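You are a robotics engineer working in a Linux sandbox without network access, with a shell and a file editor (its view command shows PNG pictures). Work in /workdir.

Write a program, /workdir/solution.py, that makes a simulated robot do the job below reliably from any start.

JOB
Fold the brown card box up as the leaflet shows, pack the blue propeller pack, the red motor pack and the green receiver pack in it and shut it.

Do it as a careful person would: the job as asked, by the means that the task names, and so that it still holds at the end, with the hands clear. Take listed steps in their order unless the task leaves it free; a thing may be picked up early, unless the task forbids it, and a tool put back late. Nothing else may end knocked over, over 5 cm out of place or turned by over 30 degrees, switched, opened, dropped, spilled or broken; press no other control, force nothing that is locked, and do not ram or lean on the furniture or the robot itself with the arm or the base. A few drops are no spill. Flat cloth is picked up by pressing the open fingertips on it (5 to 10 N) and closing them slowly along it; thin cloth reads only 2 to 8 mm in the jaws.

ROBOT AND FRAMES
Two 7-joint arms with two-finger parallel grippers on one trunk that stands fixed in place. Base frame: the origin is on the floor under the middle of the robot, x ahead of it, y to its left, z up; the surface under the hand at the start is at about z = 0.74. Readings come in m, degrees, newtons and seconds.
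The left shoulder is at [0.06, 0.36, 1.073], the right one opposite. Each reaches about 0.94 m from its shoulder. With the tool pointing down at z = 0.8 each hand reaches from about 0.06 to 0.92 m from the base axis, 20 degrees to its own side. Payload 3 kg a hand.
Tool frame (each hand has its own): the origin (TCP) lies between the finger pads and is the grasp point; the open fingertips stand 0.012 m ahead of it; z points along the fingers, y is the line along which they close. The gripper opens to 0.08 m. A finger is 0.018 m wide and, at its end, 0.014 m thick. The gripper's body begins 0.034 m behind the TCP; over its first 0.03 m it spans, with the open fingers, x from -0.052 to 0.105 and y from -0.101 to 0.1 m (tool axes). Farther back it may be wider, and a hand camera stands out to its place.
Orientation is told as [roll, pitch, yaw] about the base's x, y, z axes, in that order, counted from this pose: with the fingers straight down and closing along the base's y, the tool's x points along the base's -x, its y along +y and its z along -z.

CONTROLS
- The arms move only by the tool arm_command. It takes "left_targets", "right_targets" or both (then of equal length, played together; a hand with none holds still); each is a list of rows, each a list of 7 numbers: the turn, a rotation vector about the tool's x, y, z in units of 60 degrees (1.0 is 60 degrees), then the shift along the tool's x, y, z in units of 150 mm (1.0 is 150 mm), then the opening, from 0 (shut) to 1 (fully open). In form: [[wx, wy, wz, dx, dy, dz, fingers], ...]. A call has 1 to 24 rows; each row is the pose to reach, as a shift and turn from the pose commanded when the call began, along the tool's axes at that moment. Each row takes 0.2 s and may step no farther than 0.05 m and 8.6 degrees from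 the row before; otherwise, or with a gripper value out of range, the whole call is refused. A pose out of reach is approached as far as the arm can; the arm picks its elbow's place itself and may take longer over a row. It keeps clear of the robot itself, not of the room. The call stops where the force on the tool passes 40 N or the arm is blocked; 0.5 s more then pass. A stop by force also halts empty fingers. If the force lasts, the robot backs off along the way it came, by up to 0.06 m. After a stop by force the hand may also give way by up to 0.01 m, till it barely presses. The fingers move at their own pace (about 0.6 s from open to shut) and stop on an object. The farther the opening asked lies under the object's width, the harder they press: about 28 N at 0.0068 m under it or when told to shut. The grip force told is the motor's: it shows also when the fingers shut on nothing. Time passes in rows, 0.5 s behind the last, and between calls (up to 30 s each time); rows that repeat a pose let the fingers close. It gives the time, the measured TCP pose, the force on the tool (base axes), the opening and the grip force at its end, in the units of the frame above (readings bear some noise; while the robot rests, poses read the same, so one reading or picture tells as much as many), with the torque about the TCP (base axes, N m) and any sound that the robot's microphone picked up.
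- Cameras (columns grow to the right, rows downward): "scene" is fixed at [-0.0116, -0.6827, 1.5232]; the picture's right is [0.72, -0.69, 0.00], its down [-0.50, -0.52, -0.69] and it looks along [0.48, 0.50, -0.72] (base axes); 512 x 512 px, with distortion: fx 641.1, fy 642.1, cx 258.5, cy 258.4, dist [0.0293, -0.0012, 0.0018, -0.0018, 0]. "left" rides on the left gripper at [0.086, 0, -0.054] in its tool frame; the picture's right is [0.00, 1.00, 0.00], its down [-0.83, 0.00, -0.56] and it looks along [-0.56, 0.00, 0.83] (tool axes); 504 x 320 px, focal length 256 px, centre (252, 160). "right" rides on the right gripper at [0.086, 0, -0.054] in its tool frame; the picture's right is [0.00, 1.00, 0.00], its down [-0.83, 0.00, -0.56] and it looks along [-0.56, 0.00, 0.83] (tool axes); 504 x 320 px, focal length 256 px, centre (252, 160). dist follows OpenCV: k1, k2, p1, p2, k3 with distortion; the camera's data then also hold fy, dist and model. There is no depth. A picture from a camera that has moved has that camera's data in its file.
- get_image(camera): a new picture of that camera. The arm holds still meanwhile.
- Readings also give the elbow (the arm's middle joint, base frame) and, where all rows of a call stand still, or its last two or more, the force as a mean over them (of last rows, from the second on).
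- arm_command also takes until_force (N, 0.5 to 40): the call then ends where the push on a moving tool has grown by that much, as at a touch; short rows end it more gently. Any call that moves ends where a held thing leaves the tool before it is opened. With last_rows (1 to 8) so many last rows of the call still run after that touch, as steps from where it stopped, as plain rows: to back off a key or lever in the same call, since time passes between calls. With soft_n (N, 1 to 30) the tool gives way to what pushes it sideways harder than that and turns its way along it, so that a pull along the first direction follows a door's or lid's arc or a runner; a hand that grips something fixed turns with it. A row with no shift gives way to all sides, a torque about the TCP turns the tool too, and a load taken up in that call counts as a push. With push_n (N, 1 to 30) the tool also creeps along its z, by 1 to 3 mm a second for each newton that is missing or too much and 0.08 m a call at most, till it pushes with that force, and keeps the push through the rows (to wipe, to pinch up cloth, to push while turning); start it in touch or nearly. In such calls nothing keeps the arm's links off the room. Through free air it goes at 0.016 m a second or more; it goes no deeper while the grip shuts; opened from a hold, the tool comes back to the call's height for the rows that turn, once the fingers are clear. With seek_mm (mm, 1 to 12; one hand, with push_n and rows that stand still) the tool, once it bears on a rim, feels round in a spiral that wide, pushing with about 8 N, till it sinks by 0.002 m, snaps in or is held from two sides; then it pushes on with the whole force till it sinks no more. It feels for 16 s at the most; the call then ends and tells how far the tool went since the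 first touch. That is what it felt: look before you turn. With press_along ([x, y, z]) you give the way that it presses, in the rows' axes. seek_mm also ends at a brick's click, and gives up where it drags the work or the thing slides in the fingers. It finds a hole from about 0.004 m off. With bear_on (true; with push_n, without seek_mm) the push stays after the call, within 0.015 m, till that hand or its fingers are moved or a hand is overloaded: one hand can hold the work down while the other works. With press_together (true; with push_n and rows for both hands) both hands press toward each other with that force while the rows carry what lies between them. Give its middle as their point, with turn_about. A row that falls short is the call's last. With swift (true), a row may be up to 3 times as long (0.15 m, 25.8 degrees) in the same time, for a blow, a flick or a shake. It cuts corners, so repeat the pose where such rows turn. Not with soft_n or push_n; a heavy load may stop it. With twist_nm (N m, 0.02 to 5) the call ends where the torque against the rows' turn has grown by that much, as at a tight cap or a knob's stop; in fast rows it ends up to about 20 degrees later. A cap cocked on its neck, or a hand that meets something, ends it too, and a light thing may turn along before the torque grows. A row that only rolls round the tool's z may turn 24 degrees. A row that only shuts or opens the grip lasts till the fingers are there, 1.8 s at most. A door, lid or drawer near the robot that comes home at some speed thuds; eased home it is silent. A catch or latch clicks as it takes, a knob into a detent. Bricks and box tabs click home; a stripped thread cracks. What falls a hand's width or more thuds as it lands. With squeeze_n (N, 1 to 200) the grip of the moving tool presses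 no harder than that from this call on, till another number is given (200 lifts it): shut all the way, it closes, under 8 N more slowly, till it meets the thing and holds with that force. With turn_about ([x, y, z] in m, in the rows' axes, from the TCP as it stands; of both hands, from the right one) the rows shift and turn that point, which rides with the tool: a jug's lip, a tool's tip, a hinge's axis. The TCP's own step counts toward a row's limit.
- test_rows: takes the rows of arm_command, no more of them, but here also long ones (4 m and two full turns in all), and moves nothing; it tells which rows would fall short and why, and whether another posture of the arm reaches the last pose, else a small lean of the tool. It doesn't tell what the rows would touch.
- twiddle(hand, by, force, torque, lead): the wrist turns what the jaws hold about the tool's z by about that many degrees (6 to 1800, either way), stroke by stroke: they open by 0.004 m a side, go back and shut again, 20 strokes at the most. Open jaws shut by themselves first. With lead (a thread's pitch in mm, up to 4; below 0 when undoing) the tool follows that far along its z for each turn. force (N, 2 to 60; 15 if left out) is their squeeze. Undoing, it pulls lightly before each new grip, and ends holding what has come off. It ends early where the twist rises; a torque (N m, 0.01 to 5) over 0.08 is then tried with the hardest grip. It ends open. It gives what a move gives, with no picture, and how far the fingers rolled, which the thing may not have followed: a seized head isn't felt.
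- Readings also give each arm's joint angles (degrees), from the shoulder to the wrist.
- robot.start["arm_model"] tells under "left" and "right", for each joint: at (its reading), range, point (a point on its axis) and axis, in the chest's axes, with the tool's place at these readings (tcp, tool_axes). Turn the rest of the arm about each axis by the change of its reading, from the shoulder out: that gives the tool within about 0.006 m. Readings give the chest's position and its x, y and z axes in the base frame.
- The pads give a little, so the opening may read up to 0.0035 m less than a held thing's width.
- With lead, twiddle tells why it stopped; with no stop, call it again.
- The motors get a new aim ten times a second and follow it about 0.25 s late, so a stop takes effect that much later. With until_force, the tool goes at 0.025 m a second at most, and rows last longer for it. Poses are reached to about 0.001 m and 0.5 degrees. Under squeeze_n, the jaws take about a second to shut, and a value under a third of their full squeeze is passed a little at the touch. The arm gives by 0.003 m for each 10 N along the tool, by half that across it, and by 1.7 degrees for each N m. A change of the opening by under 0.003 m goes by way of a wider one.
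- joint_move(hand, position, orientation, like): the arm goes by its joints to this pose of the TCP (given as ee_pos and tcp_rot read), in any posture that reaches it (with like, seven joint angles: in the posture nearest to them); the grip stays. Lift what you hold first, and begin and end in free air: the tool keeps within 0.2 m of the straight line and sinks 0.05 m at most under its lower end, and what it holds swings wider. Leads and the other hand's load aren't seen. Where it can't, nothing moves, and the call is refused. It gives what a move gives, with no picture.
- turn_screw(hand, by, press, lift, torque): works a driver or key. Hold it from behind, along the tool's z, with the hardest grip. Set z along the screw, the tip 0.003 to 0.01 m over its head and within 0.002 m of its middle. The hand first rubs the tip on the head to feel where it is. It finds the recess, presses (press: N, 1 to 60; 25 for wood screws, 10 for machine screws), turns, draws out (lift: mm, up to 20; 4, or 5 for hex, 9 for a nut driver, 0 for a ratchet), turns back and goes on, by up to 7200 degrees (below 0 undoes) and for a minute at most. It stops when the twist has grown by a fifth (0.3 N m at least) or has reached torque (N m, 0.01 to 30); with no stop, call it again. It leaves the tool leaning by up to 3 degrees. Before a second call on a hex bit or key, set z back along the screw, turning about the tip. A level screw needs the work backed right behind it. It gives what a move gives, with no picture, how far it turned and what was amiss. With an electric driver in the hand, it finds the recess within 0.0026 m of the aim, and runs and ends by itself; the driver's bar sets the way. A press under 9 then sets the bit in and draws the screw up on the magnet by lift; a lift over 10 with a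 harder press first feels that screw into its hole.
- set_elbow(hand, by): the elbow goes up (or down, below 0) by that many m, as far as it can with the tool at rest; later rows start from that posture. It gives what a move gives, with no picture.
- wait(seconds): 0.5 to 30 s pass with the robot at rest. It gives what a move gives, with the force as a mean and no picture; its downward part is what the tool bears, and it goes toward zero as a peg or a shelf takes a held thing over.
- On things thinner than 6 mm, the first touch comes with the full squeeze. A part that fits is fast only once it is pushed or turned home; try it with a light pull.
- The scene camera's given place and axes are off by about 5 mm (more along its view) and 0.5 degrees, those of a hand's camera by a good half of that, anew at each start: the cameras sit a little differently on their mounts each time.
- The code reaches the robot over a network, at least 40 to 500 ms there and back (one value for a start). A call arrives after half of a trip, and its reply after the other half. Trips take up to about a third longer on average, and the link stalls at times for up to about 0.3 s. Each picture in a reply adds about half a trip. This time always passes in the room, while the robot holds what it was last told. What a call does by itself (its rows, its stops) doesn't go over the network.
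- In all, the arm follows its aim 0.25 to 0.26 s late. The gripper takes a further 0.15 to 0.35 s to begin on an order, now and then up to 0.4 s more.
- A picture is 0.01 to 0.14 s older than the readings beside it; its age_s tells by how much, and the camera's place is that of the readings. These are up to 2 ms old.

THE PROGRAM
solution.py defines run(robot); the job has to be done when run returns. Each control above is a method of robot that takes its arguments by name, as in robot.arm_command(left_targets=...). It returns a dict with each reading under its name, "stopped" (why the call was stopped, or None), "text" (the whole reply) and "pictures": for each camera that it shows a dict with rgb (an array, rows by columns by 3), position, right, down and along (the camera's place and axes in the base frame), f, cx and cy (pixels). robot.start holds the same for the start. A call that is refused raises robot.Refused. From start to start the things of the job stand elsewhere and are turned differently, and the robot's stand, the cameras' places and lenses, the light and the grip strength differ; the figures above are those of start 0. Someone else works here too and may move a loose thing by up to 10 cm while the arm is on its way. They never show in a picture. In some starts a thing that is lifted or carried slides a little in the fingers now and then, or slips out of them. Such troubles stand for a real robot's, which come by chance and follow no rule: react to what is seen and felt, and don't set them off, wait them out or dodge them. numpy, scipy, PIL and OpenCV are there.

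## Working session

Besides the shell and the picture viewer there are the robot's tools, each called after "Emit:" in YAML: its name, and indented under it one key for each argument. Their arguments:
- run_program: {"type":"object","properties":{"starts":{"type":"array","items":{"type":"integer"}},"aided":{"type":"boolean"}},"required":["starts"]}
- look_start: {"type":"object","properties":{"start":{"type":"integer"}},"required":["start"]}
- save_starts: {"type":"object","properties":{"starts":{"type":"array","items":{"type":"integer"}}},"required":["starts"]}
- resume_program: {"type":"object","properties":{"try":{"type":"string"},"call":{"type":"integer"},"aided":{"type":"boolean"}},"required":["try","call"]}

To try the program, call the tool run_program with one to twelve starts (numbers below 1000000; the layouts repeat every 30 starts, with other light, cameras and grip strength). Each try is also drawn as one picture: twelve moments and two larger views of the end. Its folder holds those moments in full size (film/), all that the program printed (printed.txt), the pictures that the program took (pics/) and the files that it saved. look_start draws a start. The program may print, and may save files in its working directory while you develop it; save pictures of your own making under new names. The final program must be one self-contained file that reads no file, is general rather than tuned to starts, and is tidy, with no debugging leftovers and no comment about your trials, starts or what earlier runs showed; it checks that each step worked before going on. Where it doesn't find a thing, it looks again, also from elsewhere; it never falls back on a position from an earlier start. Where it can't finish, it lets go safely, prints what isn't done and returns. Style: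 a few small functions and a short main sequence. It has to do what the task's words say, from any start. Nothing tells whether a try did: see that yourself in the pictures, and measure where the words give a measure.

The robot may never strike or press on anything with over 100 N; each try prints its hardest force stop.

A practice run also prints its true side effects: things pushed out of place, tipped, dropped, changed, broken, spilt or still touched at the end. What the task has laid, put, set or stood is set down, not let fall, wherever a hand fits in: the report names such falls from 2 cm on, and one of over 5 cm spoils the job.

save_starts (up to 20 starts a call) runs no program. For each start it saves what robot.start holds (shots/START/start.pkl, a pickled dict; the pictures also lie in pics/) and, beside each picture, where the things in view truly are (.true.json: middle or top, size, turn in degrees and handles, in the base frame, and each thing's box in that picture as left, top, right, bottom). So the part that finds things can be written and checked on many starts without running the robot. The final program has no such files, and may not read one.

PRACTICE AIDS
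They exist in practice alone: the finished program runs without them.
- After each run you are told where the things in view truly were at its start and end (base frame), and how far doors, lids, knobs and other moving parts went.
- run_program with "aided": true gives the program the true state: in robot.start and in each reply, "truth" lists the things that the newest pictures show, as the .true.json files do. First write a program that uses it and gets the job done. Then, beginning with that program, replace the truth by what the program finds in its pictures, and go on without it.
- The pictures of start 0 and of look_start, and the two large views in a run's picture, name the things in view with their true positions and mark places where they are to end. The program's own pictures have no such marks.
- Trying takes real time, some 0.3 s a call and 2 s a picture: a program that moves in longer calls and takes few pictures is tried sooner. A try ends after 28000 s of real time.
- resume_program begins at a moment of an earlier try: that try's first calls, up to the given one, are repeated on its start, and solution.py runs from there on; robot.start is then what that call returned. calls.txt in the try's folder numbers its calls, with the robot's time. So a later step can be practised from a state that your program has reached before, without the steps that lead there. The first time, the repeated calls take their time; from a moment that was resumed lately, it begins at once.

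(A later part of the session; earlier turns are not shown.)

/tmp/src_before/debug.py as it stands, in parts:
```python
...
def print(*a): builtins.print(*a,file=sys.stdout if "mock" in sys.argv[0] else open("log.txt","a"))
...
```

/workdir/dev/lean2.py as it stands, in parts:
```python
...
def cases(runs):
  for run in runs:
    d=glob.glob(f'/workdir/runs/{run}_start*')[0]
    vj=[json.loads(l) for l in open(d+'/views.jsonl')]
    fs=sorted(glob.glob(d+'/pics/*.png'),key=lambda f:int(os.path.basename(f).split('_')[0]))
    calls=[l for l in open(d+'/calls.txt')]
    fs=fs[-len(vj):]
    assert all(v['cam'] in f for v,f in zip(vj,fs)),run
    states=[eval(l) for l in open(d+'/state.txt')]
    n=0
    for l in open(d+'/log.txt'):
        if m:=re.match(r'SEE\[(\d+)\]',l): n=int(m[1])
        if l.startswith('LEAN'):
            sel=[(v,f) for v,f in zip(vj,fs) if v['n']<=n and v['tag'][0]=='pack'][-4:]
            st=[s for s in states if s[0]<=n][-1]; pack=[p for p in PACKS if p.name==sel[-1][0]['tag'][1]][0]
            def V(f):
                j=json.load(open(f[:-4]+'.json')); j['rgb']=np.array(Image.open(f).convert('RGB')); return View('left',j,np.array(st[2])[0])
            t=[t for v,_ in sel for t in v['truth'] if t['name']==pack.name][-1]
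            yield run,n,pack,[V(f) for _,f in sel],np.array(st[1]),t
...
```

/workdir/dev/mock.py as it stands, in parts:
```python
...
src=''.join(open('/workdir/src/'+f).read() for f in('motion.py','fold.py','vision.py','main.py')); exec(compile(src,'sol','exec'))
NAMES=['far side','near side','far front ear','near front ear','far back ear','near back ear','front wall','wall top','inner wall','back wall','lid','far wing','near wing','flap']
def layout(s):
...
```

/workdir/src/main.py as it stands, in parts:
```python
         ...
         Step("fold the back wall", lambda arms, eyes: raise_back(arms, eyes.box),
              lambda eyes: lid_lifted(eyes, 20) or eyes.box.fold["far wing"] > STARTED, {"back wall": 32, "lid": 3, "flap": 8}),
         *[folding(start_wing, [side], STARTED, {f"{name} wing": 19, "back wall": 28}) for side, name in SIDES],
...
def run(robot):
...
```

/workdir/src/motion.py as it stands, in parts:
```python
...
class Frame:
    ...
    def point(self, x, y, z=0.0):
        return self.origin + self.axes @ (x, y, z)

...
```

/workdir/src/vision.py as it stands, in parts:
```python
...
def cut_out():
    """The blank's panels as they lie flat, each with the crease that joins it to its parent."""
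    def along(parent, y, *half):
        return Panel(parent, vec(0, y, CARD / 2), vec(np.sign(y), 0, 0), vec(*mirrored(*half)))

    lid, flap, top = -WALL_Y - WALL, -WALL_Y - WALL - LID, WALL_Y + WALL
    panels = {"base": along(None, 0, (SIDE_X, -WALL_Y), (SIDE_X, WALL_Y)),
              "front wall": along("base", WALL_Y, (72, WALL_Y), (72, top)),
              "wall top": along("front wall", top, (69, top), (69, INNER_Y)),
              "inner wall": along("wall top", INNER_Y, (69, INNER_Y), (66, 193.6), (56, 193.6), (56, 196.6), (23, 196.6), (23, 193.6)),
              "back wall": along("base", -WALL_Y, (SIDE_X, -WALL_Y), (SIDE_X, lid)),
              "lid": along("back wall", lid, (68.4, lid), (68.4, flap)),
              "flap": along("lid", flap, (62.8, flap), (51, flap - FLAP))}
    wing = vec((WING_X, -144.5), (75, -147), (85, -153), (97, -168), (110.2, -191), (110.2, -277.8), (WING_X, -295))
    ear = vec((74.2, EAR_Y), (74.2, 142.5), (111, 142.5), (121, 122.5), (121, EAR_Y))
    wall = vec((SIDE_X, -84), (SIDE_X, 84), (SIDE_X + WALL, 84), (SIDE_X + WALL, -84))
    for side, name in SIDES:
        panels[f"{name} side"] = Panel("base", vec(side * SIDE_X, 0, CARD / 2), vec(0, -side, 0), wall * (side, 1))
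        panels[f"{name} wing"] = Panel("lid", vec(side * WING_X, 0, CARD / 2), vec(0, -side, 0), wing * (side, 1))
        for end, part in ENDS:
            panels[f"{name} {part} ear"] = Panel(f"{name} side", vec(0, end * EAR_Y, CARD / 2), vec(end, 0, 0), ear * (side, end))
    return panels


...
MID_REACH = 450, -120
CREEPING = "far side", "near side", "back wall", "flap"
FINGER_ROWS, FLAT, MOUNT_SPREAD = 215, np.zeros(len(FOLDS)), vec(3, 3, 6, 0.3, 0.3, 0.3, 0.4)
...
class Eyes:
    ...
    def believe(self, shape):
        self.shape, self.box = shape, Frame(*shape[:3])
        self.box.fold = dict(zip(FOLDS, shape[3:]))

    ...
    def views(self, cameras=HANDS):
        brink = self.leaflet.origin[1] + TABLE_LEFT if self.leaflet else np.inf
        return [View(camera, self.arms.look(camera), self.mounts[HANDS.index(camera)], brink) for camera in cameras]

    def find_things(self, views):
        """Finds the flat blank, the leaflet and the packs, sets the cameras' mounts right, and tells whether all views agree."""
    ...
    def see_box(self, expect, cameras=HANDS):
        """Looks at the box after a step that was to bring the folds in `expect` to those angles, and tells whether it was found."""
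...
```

View /tmp/m.png

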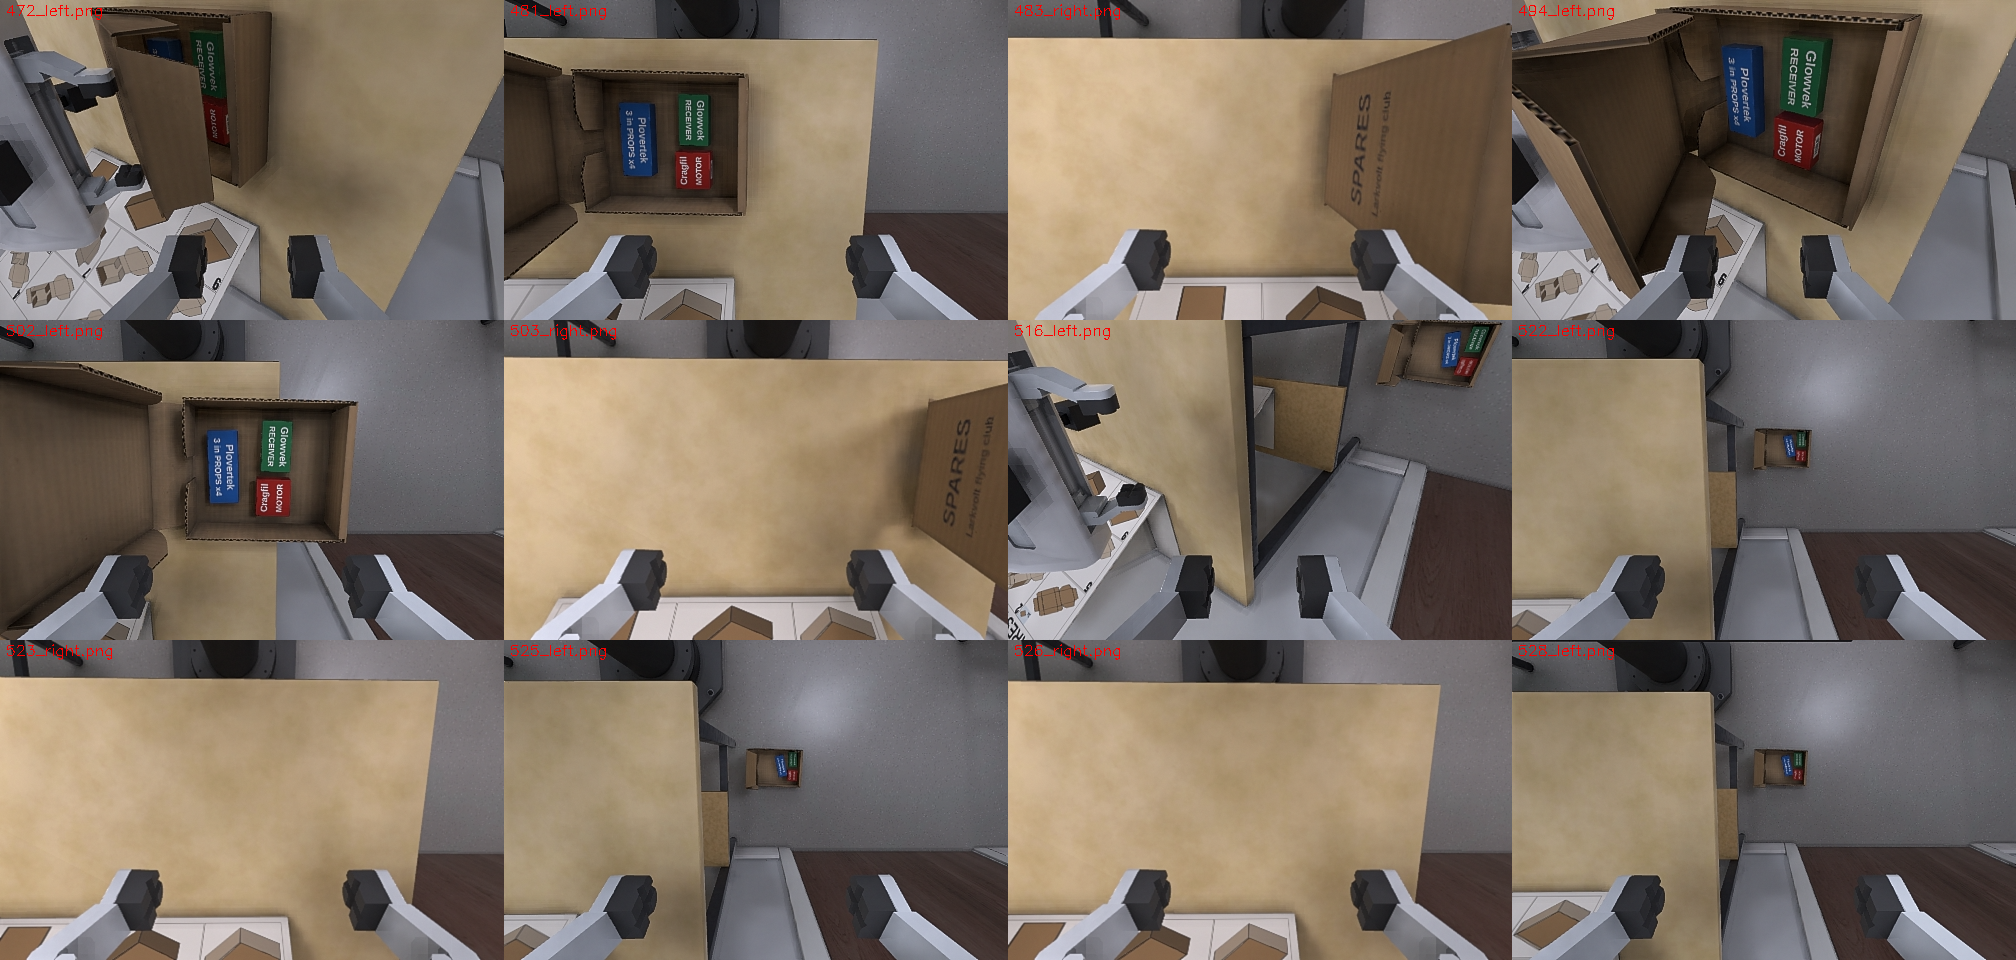

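```bash
cd /workdir; cat dev/ajar.py; sed -n 1,400p src/vision.py | sed -n 190,378p; cd runs/148_start376; tail -62 calls.txt | cut -c1-100 | tr '\n' ';'; python3 - <<'E'
from PIL import Image
ims=[Image.open(f'pics/{n}.png').resize((1008,640),Image.LANCZOS) for n in ('472_left','494_left')]
import glob
ok=sorted(glob.glob('../147_start371/pics/*_left.png'))[-4:]
print(ok)
ims+= [Image.open(p).resize((1008,640),Image.LANCZOS) for p in (ok[0],ok[2])]
m=Image.new('RGB',(2016,1280))
for i,im in enumerate(ims): m.paste(im,((i%2)*1008,(i//2)*640))
m.save('/tmp/m.png')
E
```

```text
import sys,json,glob,re,cv2,numpy as np
def load(d):
    g={}; exec(''.join(open(f'{d}/{n}.py').read() for n in('motion','fold','vision','main')),g); return g
def pic(f):
    j=json.load(open(f.replace('.png','.json'))); j['rgb']=cv2.imread(f)[...,::-1].copy(); return j
class A:
    def __init__(s,fs): s.fs=list(fs)
    def look(s,c): return pic(s.fs.pop(0))
def eyes(g,state,fs):
    e=g['Eyes'](A(fs)); _,shape,mounts,leaf,packs=state
    e.believe(np.array(shape)); e.mounts=np.array(mounts); e.leaflet=g['Frame'](*leaf,0); return e
def ajars(run):
    return [f.replace('.json','.png') for f in sorted(glob.glob(run+'/pics/*_left.json')) if json.load(open(f))['along'][1]<-0.4 and 0.93<json.load(open(f))['position'][2]<0.96 and int(f.split('/')[-1][:3])>200]
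G=[load('/tmp/src_before'),load('src')]
for g in G:
    def wrap(g,r=g['refine']):
        def f(*a):
            o=r(*a); g['FIT'].append(round(o[2],2)); return o
        return f
    g['refine']=wrap(g)
def test(name,st,f):
    out=[]
    for k,g in enumerate(G):
        e=eyes(g,st,[f]); g['FIT']=[]
        if k: e.believe(np.r_[e.box.point(0,9.5)[:2],e.shape[2:]])
        ok=e.see_box({"back wall":91,"lid":61},['left']); out.append(f"{ok} {[float(x) for x in g['FIT']]} {np.round(e.shape[:3]-st[1][:3],1)}")
    print(name,' | '.join(out))
if __name__=='__main__':
  for run in sorted(glob.glob('runs/137_*')+glob.glob('runs/144_*')):
    S=[eval(l) for l in open(run+'/state.txt')]
    if ajars(run): test(run,S[-3],ajars(run)[-1])
  st=list(S[-3]); st[1][1]=49; P='runs/143_start315/pics/'
  for a,b,c in (('483','484','494'),('505','506','519')):
    G[1]['FIT']=[]; e=eyes(G[1],st,[P+a+'_left.png',P+b+'_right.png']); print(e.see_box({'back wall':28,'lid':30 if a=='505' else 0}),e.shape[:3],G[1]['FIT']); st[1]=list(e.shape); test(c,st,P+c+'_left.png')
    def misses(change):
        shape, mounts = unpack(change)
        places = placed(shape)
        return np.concatenate([((view.pixels(carried(places, panels, points)) - found) * out).sum(axis=1) + mounts[HANDS.index(view.camera), 6]
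                               for view, (panels, points, found, out, _) in zip(views, pairs)])

    change = np.zeros(len(free))
    for reach, slack in ((8, 3), (4, 1.5), (3, 0.8), (2, 0.6)):
        pairs = [edges(view, unpack(change)[0], reach) for view in views]
        for _ in range(2):
            miss = misses(change)
            slopes = np.stack([(misses(change + 0.01 * unit) - miss) / 0.01 for unit in np.eye(len(free))], axis=1)
            weighted = slopes.T / (1 + (miss / slack) ** 2) / 2
            change -= np.linalg.solve(weighted @ slopes + np.eye(len(free)), weighted @ miss + change)
    return *unpack(change), np.sum(np.abs(misses(change)) < 1.5) / max(40, sum(pair[-1] for pair in pairs))


def climb(score, start, steps, halvings):
    """Changes one value at a time by ever smaller steps as long as the score grows."""
    best, top = start, score(start)
    for part in 0.5 ** np.arange(halvings):
        moved = True
        while moved:
            moved = False
            for index, sign in product(np.flatnonzero(steps), (1, -1)):
                trial = best + sign * part * steps * (np.arange(len(best)) == index)
                if (value := score(trial)) > top:
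                    best, top, moved = trial, value, True
    return best


def find_shape(views, guesses, loose):
    """The shape near one of the guesses that covers the card best, with a liking for the first; only `loose` folds may change."""
    def score(guess, shape):
        return agreement(views, shape) - 0.4 * np.abs(shape - guess)[3:].sum() - 1e6 * (shape[3:].min() < -6)

    found = []
    for guess in guesses:
        moved = climb(partial(score, guess), guess, np.r_[24, 24, 6, FLAT], 3)
        found.append(climb(partial(score, guess), moved, np.r_[4, 4, 1, 16 * loose], 4))
    return max(found, key=partial(score, guesses[0]))


def search(views, shape, reach):
    """The likeliest few places of the box round about the given one."""
    shifts = np.arange(-reach, reach + 1, 45)
    places = [shape + np.r_[x, y, yaw, 0 * shape[3:]] for x, y, yaw in product(shifts, shifts, (-30, -15, 0, 15, 30))]
    return sorted(places, key=partial(agreement, views))[-3:]


def find_leaflet(views):
    """The middle of the leaflet's foot, where the table meets white paper along a straight line."""
    grid = np.dstack(np.broadcast_arrays(*np.meshgrid(np.arange(440, 800, 1.5), np.arange(-600, 300, 3)), TABLE + CARD))
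    edge = 0
    for view in views:
        grey = sample(1 - view.warm, view.pixels(grid))
        warm = sample(view.warm, view.pixels(grid))
        edge = np.maximum(edge, np.roll(warm, 2, axis=1) * np.roll(grey, -2, axis=1))
    length = cv2.GaussianBlur(cv2.blur(edge, (1, int(LEAFLET / 3)), borderType=cv2.BORDER_CONSTANT), (0, 0), 1.5)
    return Frame(*grid[np.unravel_index(length.argmax(), length.shape)][:2], 0) if length.max() > 0.3 else None


def patches(view, pack):
    """The outlines of the patches of the pack's colour that lie wholly in the picture."""
    rgb = cv2.GaussianBlur(np.float32(view.rgb), (0, 0), 0.6) + 4
    own, others = rgb[..., pack.channel], np.delete(rgb, pack.channel, axis=2).max(axis=2)
    mask = cv2.morphologyEx(np.uint8(1 - others / own > pack.purity), cv2.MORPH_CLOSE, np.ones((5, 5)))
    hulls = [cv2.convexHull(blob)[:, 0] for blob in cv2.findContours(mask, cv2.RETR_EXTERNAL, cv2.CHAIN_APPROX_SIMPLE)[0]]
    return [np.float32(hull) for hull in hulls if cv2.contourArea(hull) >= 120 and hull.min() > 0 and (hull + 1 < mask.shape[::-1]).all()]


def pack_spots(view, pack):
    """The places where a patch of the pack's colour stands on a footprint of its size, each with its misfit."""
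    length, width, height = pack.size
    for hull, (size, doubt) in product(patches(view, pack), ((pack.size, 0), ((length, height, width), 2))):
        area, foot = cv2.intersectConvexConvex(*[np.float32(view.on_plane(hull, z)) for z in (1, size[2] + 1)])
        if area > 100:
            (x, y), sides, yaw = cv2.minAreaRect(foot)
            spot = Frame(x, y, yaw + 90 * (sides[1] > sides[0]), size=size)
            yield np.abs(np.sort(sides)[::-1] + 2 - size[:2]).max() + doubt + 20 * max(0, 0.85 - area / np.prod(sides)), spot


def block(pack, pose):
    """The pack's corners, for a pose told as its middle and three angles."""
    return pose[:3] + vec(*product((-0.5, 0.5), repeat=3)) * pack.size @ turn("xyz", pose[3:]).T


def walls_between(box, *points):
    """The corners of those of the tray's walls that have one of the two points on either side."""
    corners = vec((-SIDE_X, -EAR_Y), (-SIDE_X, EAR_Y), (SIDE_X, EAR_Y), (SIDE_X, -EAR_Y))
    return [vec(box.point(*start), box.point(*end), box.point(*end, WALL), box.point(*start, WALL))
            for start, end in zip(corners, corners[1:]) if np.prod((box.local(points)[:, :2] - start) @ (start + end)) < 0]


def fit_block(views, pack, box):
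    """The pose in which the pack best covers the patches of its colour in several views, if it does cover them."""
    def overlaps(pose):
        for view, hulls in shown:
            own = cv2.convexHull(np.float32(view.pixels(block(pack, pose))))
            hidden = sum(cv2.intersectConvexConvex(own, np.float32(view.pixels(wall)))[0] for wall in walls_between(box, view.place, pose[:3]))
            common, area = max((cv2.intersectConvexConvex(own, hull)[0], cv2.contourArea(hull)) for hull in hulls)
            yield 2 * common / (max(common, cv2.contourArea(own) - hidden) + area)

    def score(pose):
        return sum(overlaps(pose)) - 0.03 * max(0, TABLE - block(pack, pose)[:, 2].min())

    shown = [(view, hulls) for view in views if (hulls := patches(view, pack))]
    if len(shown) < 2:
        return None
    start = max((vec(*view.on_plane(hull, 30).mean(axis=0), TABLE + 30, 0, 0, 0) for view, hulls in shown for hull in hulls), key=score)
    pose = max((climb(score, start + (0, 0, 0, roll, 40, yaw), vec(8, 8, 8, 16, 16, 16), 5) for roll in (0, 90) for yaw in range(0, 360, 45)), key=score)
    return pose if sorted(overlaps(pose))[-2] > 0.8 else None


def leaning_spot(pack, pose):
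    """The spot of a pack in any pose, with its x running uphill; of a nearly square pack the steeper edge counts as the length."""
    axes, corners = [axis * np.copysign(1, axis[2]) for axis in turn("xyz", pose[3:]).T], block(pack, pose)
    long = int(pack.size[0] < 1.2 * pack.size[1] and axes[1][2] > axes[0][2])
    spot = Frame(*pose[:2], np.degrees(np.arctan2(*(4 * axes[long] - axes[long][2] * axes[2])[1::-1])))
    size = np.ptp(spot.local(corners)[:, 0]), pack.size[1 - long], corners[:, 2].max() - TABLE
    return Frame(*pose[:2], spot.yaw, size, np.degrees(np.arcsin(axes[long][2].clip(0, 1))))


class Eyes:
    """Keeps track of the box, its folds, the packs and the leaflet with the two hand cameras."""

    def __init__(self, arms):
        self.arms, self.mounts = arms, np.zeros((len(HANDS), len(MOUNT_SPREAD)))
        self.packs, self.hindered, self.recent, self.leaflet = {}, Counter(), [], None
        self.believe(np.r_[MID_REACH, 0, FLAT])

    def believe(self, shape):
        self.shape, self.box = shape, Frame(*shape[:3])
        self.box.fold = dict(zip(FOLDS, shape[3:]))

    def folded(self, angles):
        return np.r_[self.shape[:3], list({**self.box.fold, **angles}.values())]

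    def views(self, cameras=HANDS):
        brink = self.leaflet.origin[1] + TABLE_LEFT if self.leaflet else np.inf
        return [View(camera, self.arms.look(camera), self.mounts[HANDS.index(camera)], brink) for camera in cameras]

    def find_things(self, views):
        """Finds the flat blank, the leaflet and the packs, sets the cameras' mounts right, and tells whether all views agree."""
        rough = find_shape(views, search(views, self.shape, 180), FLAT)
        shape, mounts, fit = refine(views, rough, np.zeros_like(self.mounts), FLAT, MOUNT_SPREAD)
        self.leaflet = find_leaflet(views)
        if fit < 0.85 or not self.leaflet:
            return False
        self.mounts = mounts
        self.believe(shape)
        self.see_packs(views)
        return True

    def see_box(self, expect, cameras=HANDS):
        """Looks at the box after a step that was to bring the folds in `expect` to those angles, and tells whether it was found."""
        views = self.views(cameras)
        worked = np.array([name in expect for name in FOLDS])
        spread = 3 * (worked | np.isin(FOLDS, CREEPING) & (self.shape[3:] > 25))
        guesses = [self.folded(expect), self.shape]
        shape, _, fit = refine(views, find_shape(views, guesses, worked), self.mounts, spread)
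        if fit < 0.7:
            guesses = [shape, *search(views, guesses[0], 135), *search(views, guesses[1], 135)]
            anew, _, better = refine(views, find_shape(views, guesses, FLAT + 1), self.mounts, FLAT + 3)
            shape, fit = (anew, better) if better > 0.72 else (shape, fit)
        if fit > 0.6:
            self.believe(np.r_[shape[:3], np.maximum(shape[3:], 0)])
            self.see_packs(views)
        return fit > 0.6

    def see_packs(self, views):
        """Notes where the packs are that these views show whole, and returns those packs."""
        seen = {}
        for pack in PACKS:
            misfit, spot = min((found for view in views for found in pack_spots(view, pack)), key=lambda found: found[0], default=(99, None))
            if misfit < 5.5:
                seen[pack] = spot
        self.packs.update(seen)
        return seen

    def see_pack(self, pack):
        self.recent = [*self.recent[-3:], *self.views(["left"])]
        return pack in self.see_packs(self.recent[-1:])

    def see_leaning(self, pack):
        """Makes out, from the last four looks for it, a pack that does not lie flat."""
        if (pose := fit_block(self.recent, pack, self.box)) is not None:
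            self.packs[pack] = leaning_spot(pack, pose)
        return pose is not None
417 1040.7 s get_image;418 1044.4 s arm_command;419 1048.2 s arm_command;420 1051.7 s arm_command;421 1055.0 s arm_command;422 1058.6 s arm_command;423 1060.2 s arm_command;424 1061.7 s arm_command;425 1067.0 s arm_command;426 1067.4 s get_image;427 1067.9 s get_image;428 1073.9 s arm_command;429 1077.6 s arm_command;430 1080.2 s arm_command;431 1085.7 s arm_command;432 1087.3 s wait;433 1089.5 s arm_command;434 1091.1 s wait;435 1093.6 s arm_command;436 1098.2 s arm_command;437 1101.3 s arm_command;438 1101.6 s get_image;439 1104.6 s arm_command;440 1106.5 s arm_command;441 1108.1 s wait;442 1109.8 s arm_command;443 1111.5 s arm_command;444 1117.2 s arm_command;445 1121.5 s joint_move;446 1121.8 s get_image;447 1122.3 s get_image;448 1131.4 s arm_command;449 1134.9 s arm_command;450 1136.3 s arm_command;451 1137.8 s arm_command;452 1139.2 s arm_command;453 1140.7 s arm_command;454 1143.3 s arm_command;455 1149.0 s arm_command;456 1150.0 s arm_command;457 1154.7 s arm_command;458 1157.8 s arm_command;459 1158.2 s get_image;460 1160.5 s arm_command;461 1162.4 s arm_command;462 1168.0 s arm_command;463 1169.1 s arm_command;464 1172.3 s joint_move;465 1172.6 s get_image;466 1173.2 s get_image;467 1176.4 s arm_command;468 1176.8 s get_image;469 1177.3 s get_image;470 1180.7 s arm_command;471 1181.1 s get_image;472 1181.6 s get_image;473 1185.5 s arm_command;474 1185.8 s get_image;475 1186.3 s get_image;476 1188.9 s arm_command;477 1190.1 s arm_command;478 1191.1 s arm_command;['../147_start371/pics/429_left.png', '../147_start371/pics/439_left.png', '../147_start371/pics/451_left.png', '../147_start371/pics/460_left.png']
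```

View /tmp/m.png

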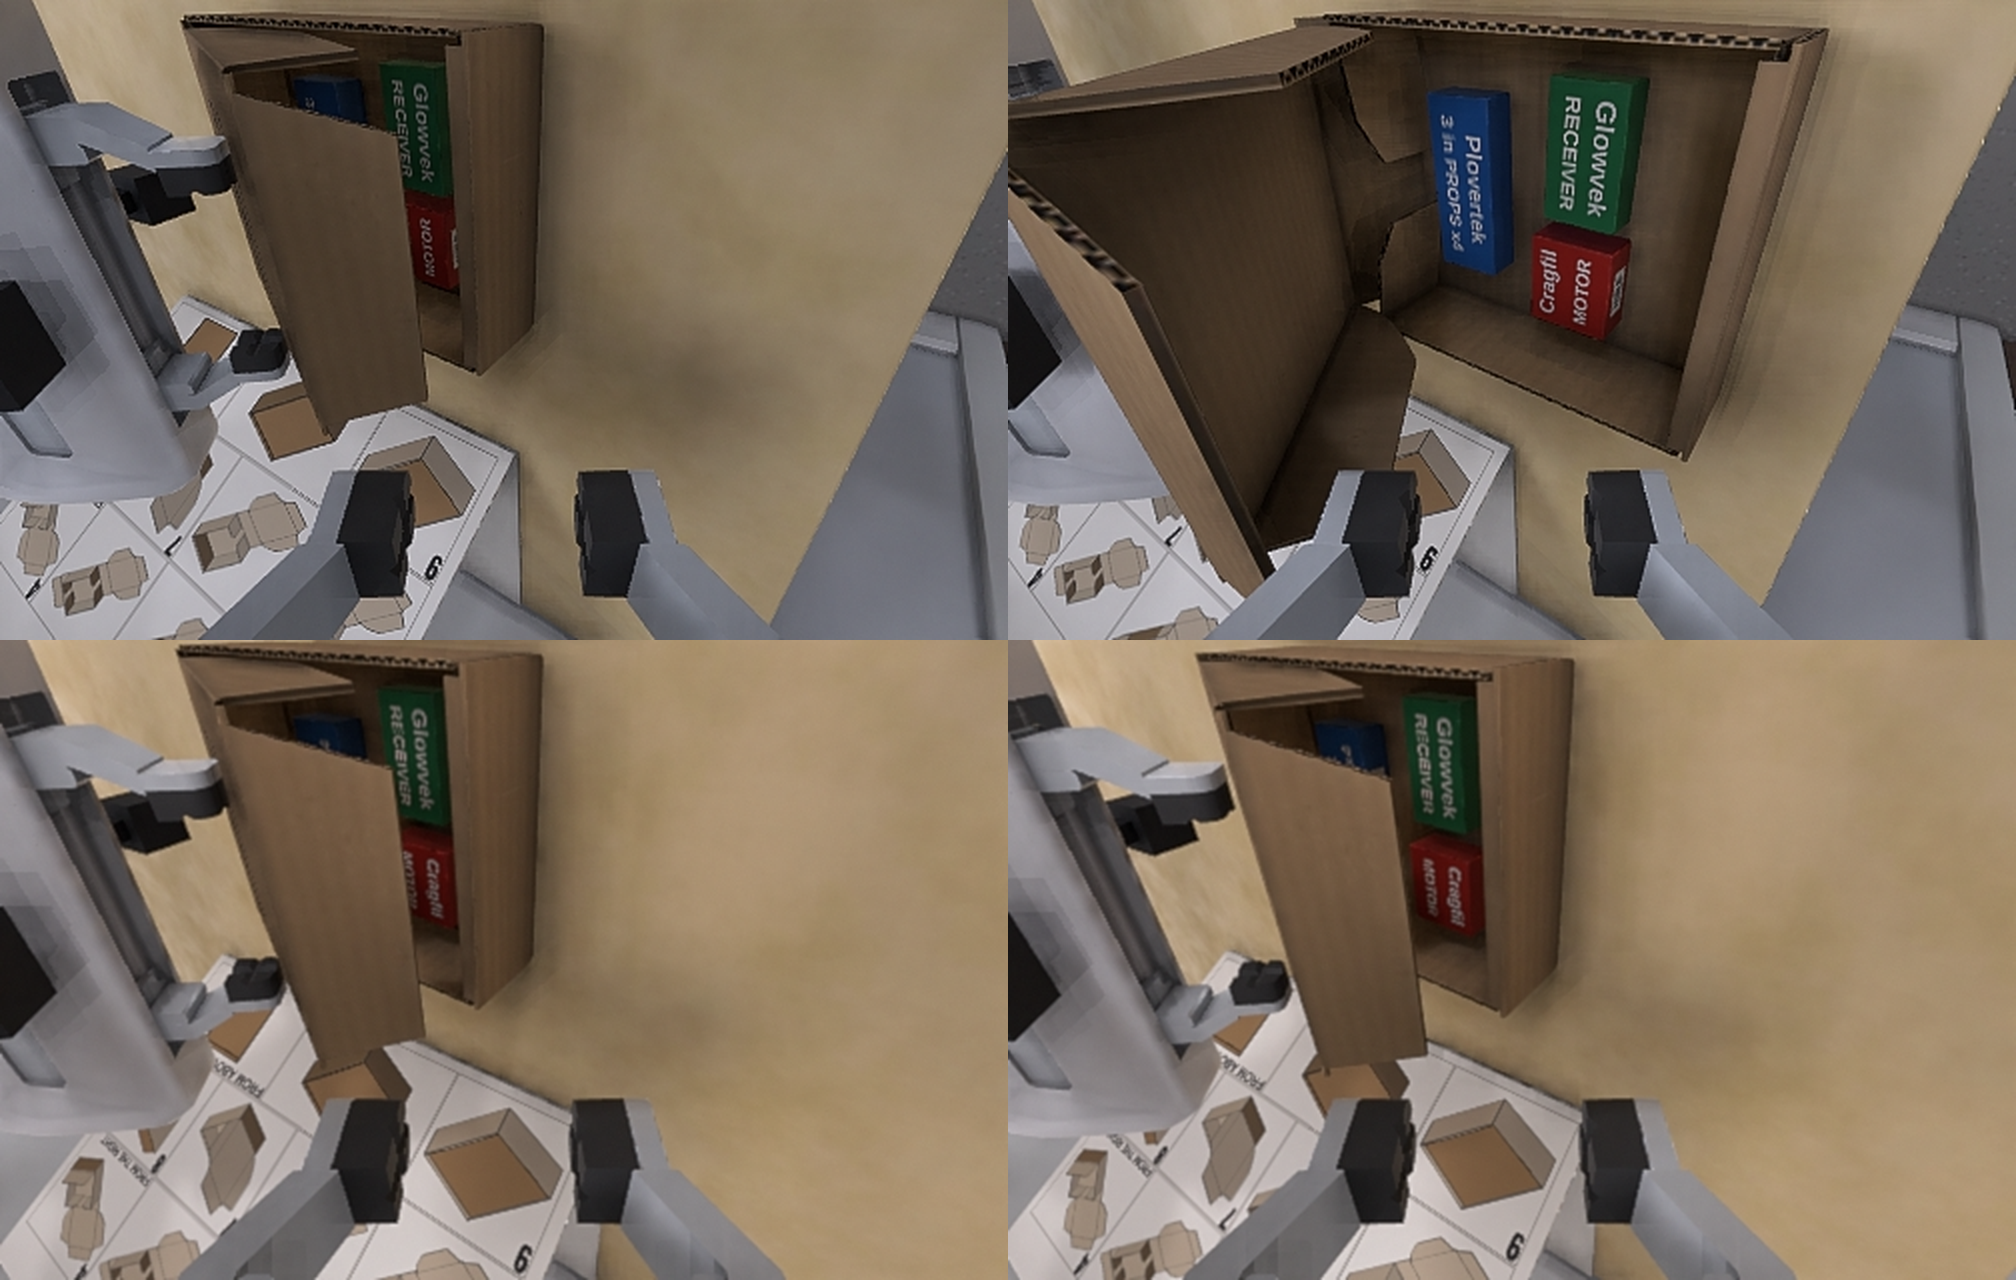

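```bash
cd /workdir; sed -n 1,75p src/vision.py | grep -n -E "FOLDS|CREEPING|FLAT|def " ; cat > dev/wings.py <<'E'
import sys,json,glob,re,cv2,numpy as np
from multiprocessing import Pool
def load(d):
    g={}; exec(''.join(open(f'{d}/{n}.py').read() for n in('motion','fold','vision','main')),g); return g
def pic(f):
    j=json.load(open(f.replace('.png','.json'))); j['rgb']=cv2.imread(f)[...,::-1].copy(); return j
class A:
    def __init__(s,fs): s.fs=list(fs)
    def look(s,c): return pic(s.fs.pop(0))
g=load('src')
def one(run):
    fs=[f for f in sorted(glob.glob(run+'/pics/*.png')) if '/000_' not in f]
    a=A(fs[:6]); e=g['Eyes'](a); v=e.views(); e.find_things(v); v+=e.views(); v+=e.views(); ok=e.find_things(v)
    J=lambda f: json.load(open(f.replace('.png','.json')))
    aj=[i for i,f in enumerate(fs) if 'left' in f and J(f)['along'][1]<-0.4 and 0.93<J(f)['position'][2]<0.96 and int(f.split('/')[-1][:3])>200]
    out=[]
    F=list(g['FOLDS'])
    base={n:90 for n in F}; base.update({'wall top':85,'inner wall':95,'back wall':30,'lid':3,'flap':55})
    def show(s): return f"xy {s[0]:.1f} {s[1]:.1f} yaw {s[2]:.1f} "+' '.join(f"{n}={s[3+F.index(n)]:.1f}" for n in ('far side','near side','back wall','lid','far wing','near wing','flap'))
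    for k,i in enumerate(aj):
        p=J(fs[i])['position']
        l=J(fs[i-2])['position']
        if k: base.update({'back wall':45,'lid':30})
        e.believe(np.r_[e.leaflet.origin[0]-188,l[1]*1000-100,0,[base[n] for n in F]])
        a.fs=fs[i-2:i]; vs=e.views()
        loose=np.isin(F,['back wall','lid','flap'])
        s=g['find_shape'](vs,[e.shape],loose)
        s,_,fit=g['refine'](vs,s,e.mounts,g['FLAT']+3)
        out.append(f"{run[5:]} before {fit:.2f} {show(s)}")
        e.believe(s); e.believe(np.r_[e.box.point(0,9)[:2],e.shape[2:]]); a.fs=[fs[i]]
        ok=e.see_box({"back wall":91,"lid":61},['left'])
        out.append(f"{run[5:]}   ajar {ok} {show(e.shape)}")
    return '\n'.join(out)
if __name__=='__main__':
    runs=sorted(sum((glob.glob(f'runs/{r}_*') for r in sys.argv[1:]),[]))
    with Pool(8) as p:
        for o in p.imap(one,runs): print(o)
E
OMP_NUM_THREADS=1 timeout 200 python3 dev/wings.py 147 148
```

```text
7:def mirrored(*half):
11:def cut_out():
13:    def along(parent, y, *half):
36:FOLDS = list(PANELS)[1:]
39:def placed(shape):
42:    bends = Rotation.from_rotvec([np.radians(angle) * PANELS[name].axis for name, angle in zip(FOLDS, shape[3:])]).as_matrix()
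43:    for name, bend in zip(FOLDS, bends):
49:def rims():
61:def carried(places, panels, points):
147_start360 before 0.89 xy 411.3 -60.7 yaw -0.1 far side=89.3 near side=89.5 back wall=19.8 lid=7.9 far wing=85.8 near wing=87.6 flap=56.3
147_start360   ajar True xy 410.4 -47.7 yaw -0.4 far side=88.6 near side=89.5 back wall=89.9 lid=62.6 far wing=85.8 near wing=87.6 flap=55.1
147_start361 before 0.91 xy 415.0 -63.5 yaw -0.9 far side=89.6 near side=89.2 back wall=26.2 lid=-0.1 far wing=90.3 near wing=89.9 flap=57.4
147_start361   ajar True xy 415.1 -55.8 yaw -0.1 far side=89.1 near side=89.6 back wall=91.5 lid=61.6 far wing=90.3 near wing=89.9 flap=57.2
147_start362 before 0.91 xy 416.1 -18.3 yaw -3.6 far side=89.0 near side=89.1 back wall=19.6 lid=9.4 far wing=87.7 near wing=88.7 flap=55.7
147_start362   ajar True xy 417.7 -4.2 yaw -3.3 far side=91.2 near side=89.1 back wall=90.9 lid=60.6 far wing=87.7 near wing=88.7 flap=53.8
147_start363 before 0.88 xy 470.4 -42.9 yaw -3.3 far side=89.4 near side=89.7 back wall=14.4 lid=13.3 far wing=86.3 near wing=89.1 flap=53.3
147_start363   ajar True xy 470.8 -34.2 yaw -3.3 far side=87.9 near side=91.1 back wall=89.7 lid=64.0 far wing=86.3 near wing=89.1 flap=53.3
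147_start364 before 0.89 xy 460.6 -40.8 yaw -0.8 far side=89.1 near side=89.6 back wall=22.1 lid=6.4 far wing=88.4 near wing=89.3 flap=56.8
147_start364   ajar True xy 460.3 -31.8 yaw -0.5 far side=88.5 near side=88.6 back wall=90.2 lid=63.6 far wing=88.4 near wing=89.3 flap=55.0
147_start365 before 0.97 xy 414.1 -64.0 yaw -1.2 far side=89.6 near side=88.7 back wall=25.7 lid=0.5 far wing=90.3 near wing=90.5 flap=60.0
147_start365   ajar True xy 414.0 -58.6 yaw -0.5 far side=90.1 near side=88.7 back wall=90.9 lid=63.1 far wing=90.3 near wing=90.5 flap=61.0
147_start366 before 0.92 xy 468.3 -12.7 yaw -2.7 far side=90.8 near side=90.0 back wall=18.4 lid=10.3 far wing=87.3 near wing=88.5 flap=55.7
147_start366   ajar True xy 468.0 -0.5 yaw -2.8 far side=89.4 near side=88.7 back wall=90.6 lid=62.0 far wing=87.3 near wing=88.5 flap=54.5
147_start367 before 0.91 xy 361.8 33.7 yaw -0.9 far side=89.4 near side=90.2 back wall=25.5 lid=0.6 far wing=89.4 near wing=89.4 flap=57.5
147_start367   ajar True xy 362.6 40.5 yaw -0.1 far side=88.5 near side=91.5 back wall=90.3 lid=62.4 far wing=89.4 near wing=89.4 flap=57.4
147_start368 before 0.90 xy 414.8 -67.4 yaw -1.0 far side=89.4 near side=89.4 back wall=19.6 lid=10.6 far wing=89.2 near wing=89.1 flap=55.2
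147_start368   ajar True xy 413.1 -54.7 yaw -1.1 far side=88.4 near side=90.2 back wall=89.7 lid=63.1 far wing=89.2 near wing=89.1 flap=54.8
147_start369 before 0.86 xy 464.7 -40.9 yaw -1.8 far side=89.6 near side=89.9 back wall=13.9 lid=14.6 far wing=87.5 near wing=90.1 flap=54.5
147_start369   ajar True xy 466.4 -33.0 yaw -1.4 far side=90.4 near side=89.9 back wall=90.3 lid=62.7 far wing=87.5 near wing=90.1 flap=55.6
147_start370 before 0.92 xy 350.1 28.2 yaw -1.4 far side=89.3 near side=89.9 back wall=21.7 lid=7.2 far wing=88.5 near wing=88.8 flap=56.6
147_start370   ajar True xy 349.3 43.2 yaw -1.6 far side=89.3 near side=89.2 back wall=90.0 lid=62.8 far wing=88.5 near wing=88.8 flap=54.7
147_start371 before 0.91 xy 468.0 0.0 yaw -3.7 far side=89.1 near side=90.3 back wall=14.1 lid=11.1 far wing=88.9 near wing=90.7 flap=57.5
147_start371   ajar True xy 468.4 7.3 yaw -3.7 far side=88.5 near side=89.6 back wall=91.0 lid=63.3 far wing=88.9 near wing=90.7 flap=58.0
147_start371 before 0.96 xy 470.7 13.1 yaw -3.9 far side=89.6 near side=89.1 back wall=49.0 lid=51.1 far wing=93.0 near wing=89.3 flap=55.0
147_start371   ajar True xy 472.8 27.7 yaw -3.5 far side=90.2 near side=89.2 back wall=85.4 lid=66.7 far wing=93.0 near wing=89.3 flap=55.1
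148_start373 before 0.81 xy 369.0 29.2 yaw -1.9 far side=88.4 near side=89.5 back wall=17.9 lid=12.1 far wing=86.4 near wing=89.0 flap=55.4
148_start373   ajar True xy 366.3 44.3 yaw -2.5 far side=87.5 near side=89.5 back wall=91.1 lid=61.0 far wing=86.4 near wing=89.0 flap=55.9
148_start374 before 0.93 xy 472.7 -39.9 yaw -3.0 far side=89.5 near side=89.7 back wall=28.1 lid=-1.2 far wing=89.4 near wing=88.9 flap=58.2
148_start374   ajar True xy 472.2 -33.2 yaw -2.6 far side=88.9 near side=90.5 back wall=90.4 lid=62.5 far wing=89.4 near wing=88.9 flap=58.8
148_start375 before 0.83 xy 372.3 29.9 yaw -2.4 far side=89.6 near side=90.2 back wall=14.1 lid=14.9 far wing=86.7 near wing=89.1 flap=53.5
148_start375   ajar True xy 371.5 36.9 yaw -2.2 far side=86.9 near side=89.8 back wall=91.5 lid=62.4 far wing=86.7 near wing=89.1 flap=55.4
148_start376 before 0.89 xy 370.6 30.8 yaw -1.5 far side=88.5 near side=89.4 back wall=11.0 lid=14.7 far wing=86.8 near wing=90.0 flap=57.6
148_start376   ajar True xy 371.8 36.6 yaw -1.1 far side=87.2 near side=90.5 back wall=90.2 lid=63.6 far wing=86.8 near wing=90.0 flap=59.6
148_start376 before 0.97 xy 370.3 41.7 yaw -1.0 far side=88.7 near side=89.0 back wall=47.8 lid=52.3 far wing=90.6 near wing=89.8 flap=60.3
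148_start376   ajar True xy 371.8 142.4 yaw -1.0 far side=89.2 near side=89.1 back wall=71.3 lid=54.0 far wing=90.6 near wing=89.8 flap=60.6
148_start376 before 0.98 xy 374.5 258.7 yaw -1.1 far side=88.6 near side=89.9 back wall=43.5 lid=40.8 far wing=90.2 near wing=88.2 flap=55.0
148_start376   ajar False xy 374.7 267.7 yaw -1.1 far side=88.6 near side=89.9 back wall=43.5 lid=40.8 far wing=90.2 near wing=88.2 flap=55.0

148_start384 before 0.90 xy 463.9 -44.0 yaw 0.6 far side=89.9 near side=88.9 back wall=18.8 lid=9.6 far wing=86.5 near wing=87.8 flap=56.3
148_start384   ajar True xy 463.3 -34.1 yaw 1.8 far side=88.5 near side=88.9 back wall=90.2 lid=62.8 far wing=86.5 near wing=87.8 flap=58.6
148_start385 before 0.88 xy 467.6 -59.1 yaw -3.5 far side=89.2 near side=89.4 back wall=14.4 lid=14.5 far wing=86.6 near wing=89.5 flap=53.4
148_start385   ajar True xy 467.7 -50.4 yaw -3.1 far side=89.6 near side=89.4 back wall=89.5 lid=64.2 far wing=86.6 near wing=89.5 flap=54.7
148_start386 before 0.88 xy 415.6 -66.2 yaw -0.8 far side=88.9 near side=89.5 back wall=20.0 lid=8.7 far wing=87.2 near wing=88.5 flap=55.0
148_start386   ajar True xy 414.2 -57.3 yaw -0.8 far side=88.2 near side=89.5 back wall=90.8 lid=62.4 far wing=87.2 near wing=88.5 flap=56.6
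148_start387 before 0.94 xy 419.0 -67.7 yaw -0.5 far side=89.1 near side=89.3 back wall=31.0 lid=-5.9 far wing=90.5 near wing=89.0 flap=60.8
148_start387   ajar True xy 419.8 -56.1 yaw -0.6 far side=88.3 near side=89.4 back wall=90.1 lid=62.8 far wing=90.5 near wing=89.0 flap=60.2
148_start388 before 0.91 xy 467.1 -43.1 yaw 0.3 far side=89.8 near side=89.3 back wall=19.1 lid=10.2 far wing=87.2 near wing=89.2 flap=55.1
148_start388   ajar True xy 467.5 -27.2 yaw 0.4 far side=91.1 near side=88.5 back wall=90.4 lid=61.6 far wing=87.2 near wing=89.2 flap=53.9
148_start389 before 0.91 xy 413.7 -62.3 yaw 0.3 far side=89.3 near side=89.7 back wall=25.5 lid=-0.2 far wing=89.6 near wing=87.8 flap=59.4
148_start389   ajar True xy 413.3 -54.2 yaw 0.6 far side=89.5 near side=88.3 back wall=90.0 lid=63.7 far wing=89.6 near wing=87.8 flap=58.8
148_start397 before 0.85 xy 367.5 33.3 yaw -3.4 far side=90.1 near side=90.2 back wall=13.3 lid=11.9 far wing=86.2 near wing=88.6 flap=57.8
148_start397   ajar True xy 367.6 42.3 yaw -2.5 far side=88.0 near side=89.4 back wall=90.0 lid=62.2 far wing=86.2 near wing=88.6 flap=59.6
```

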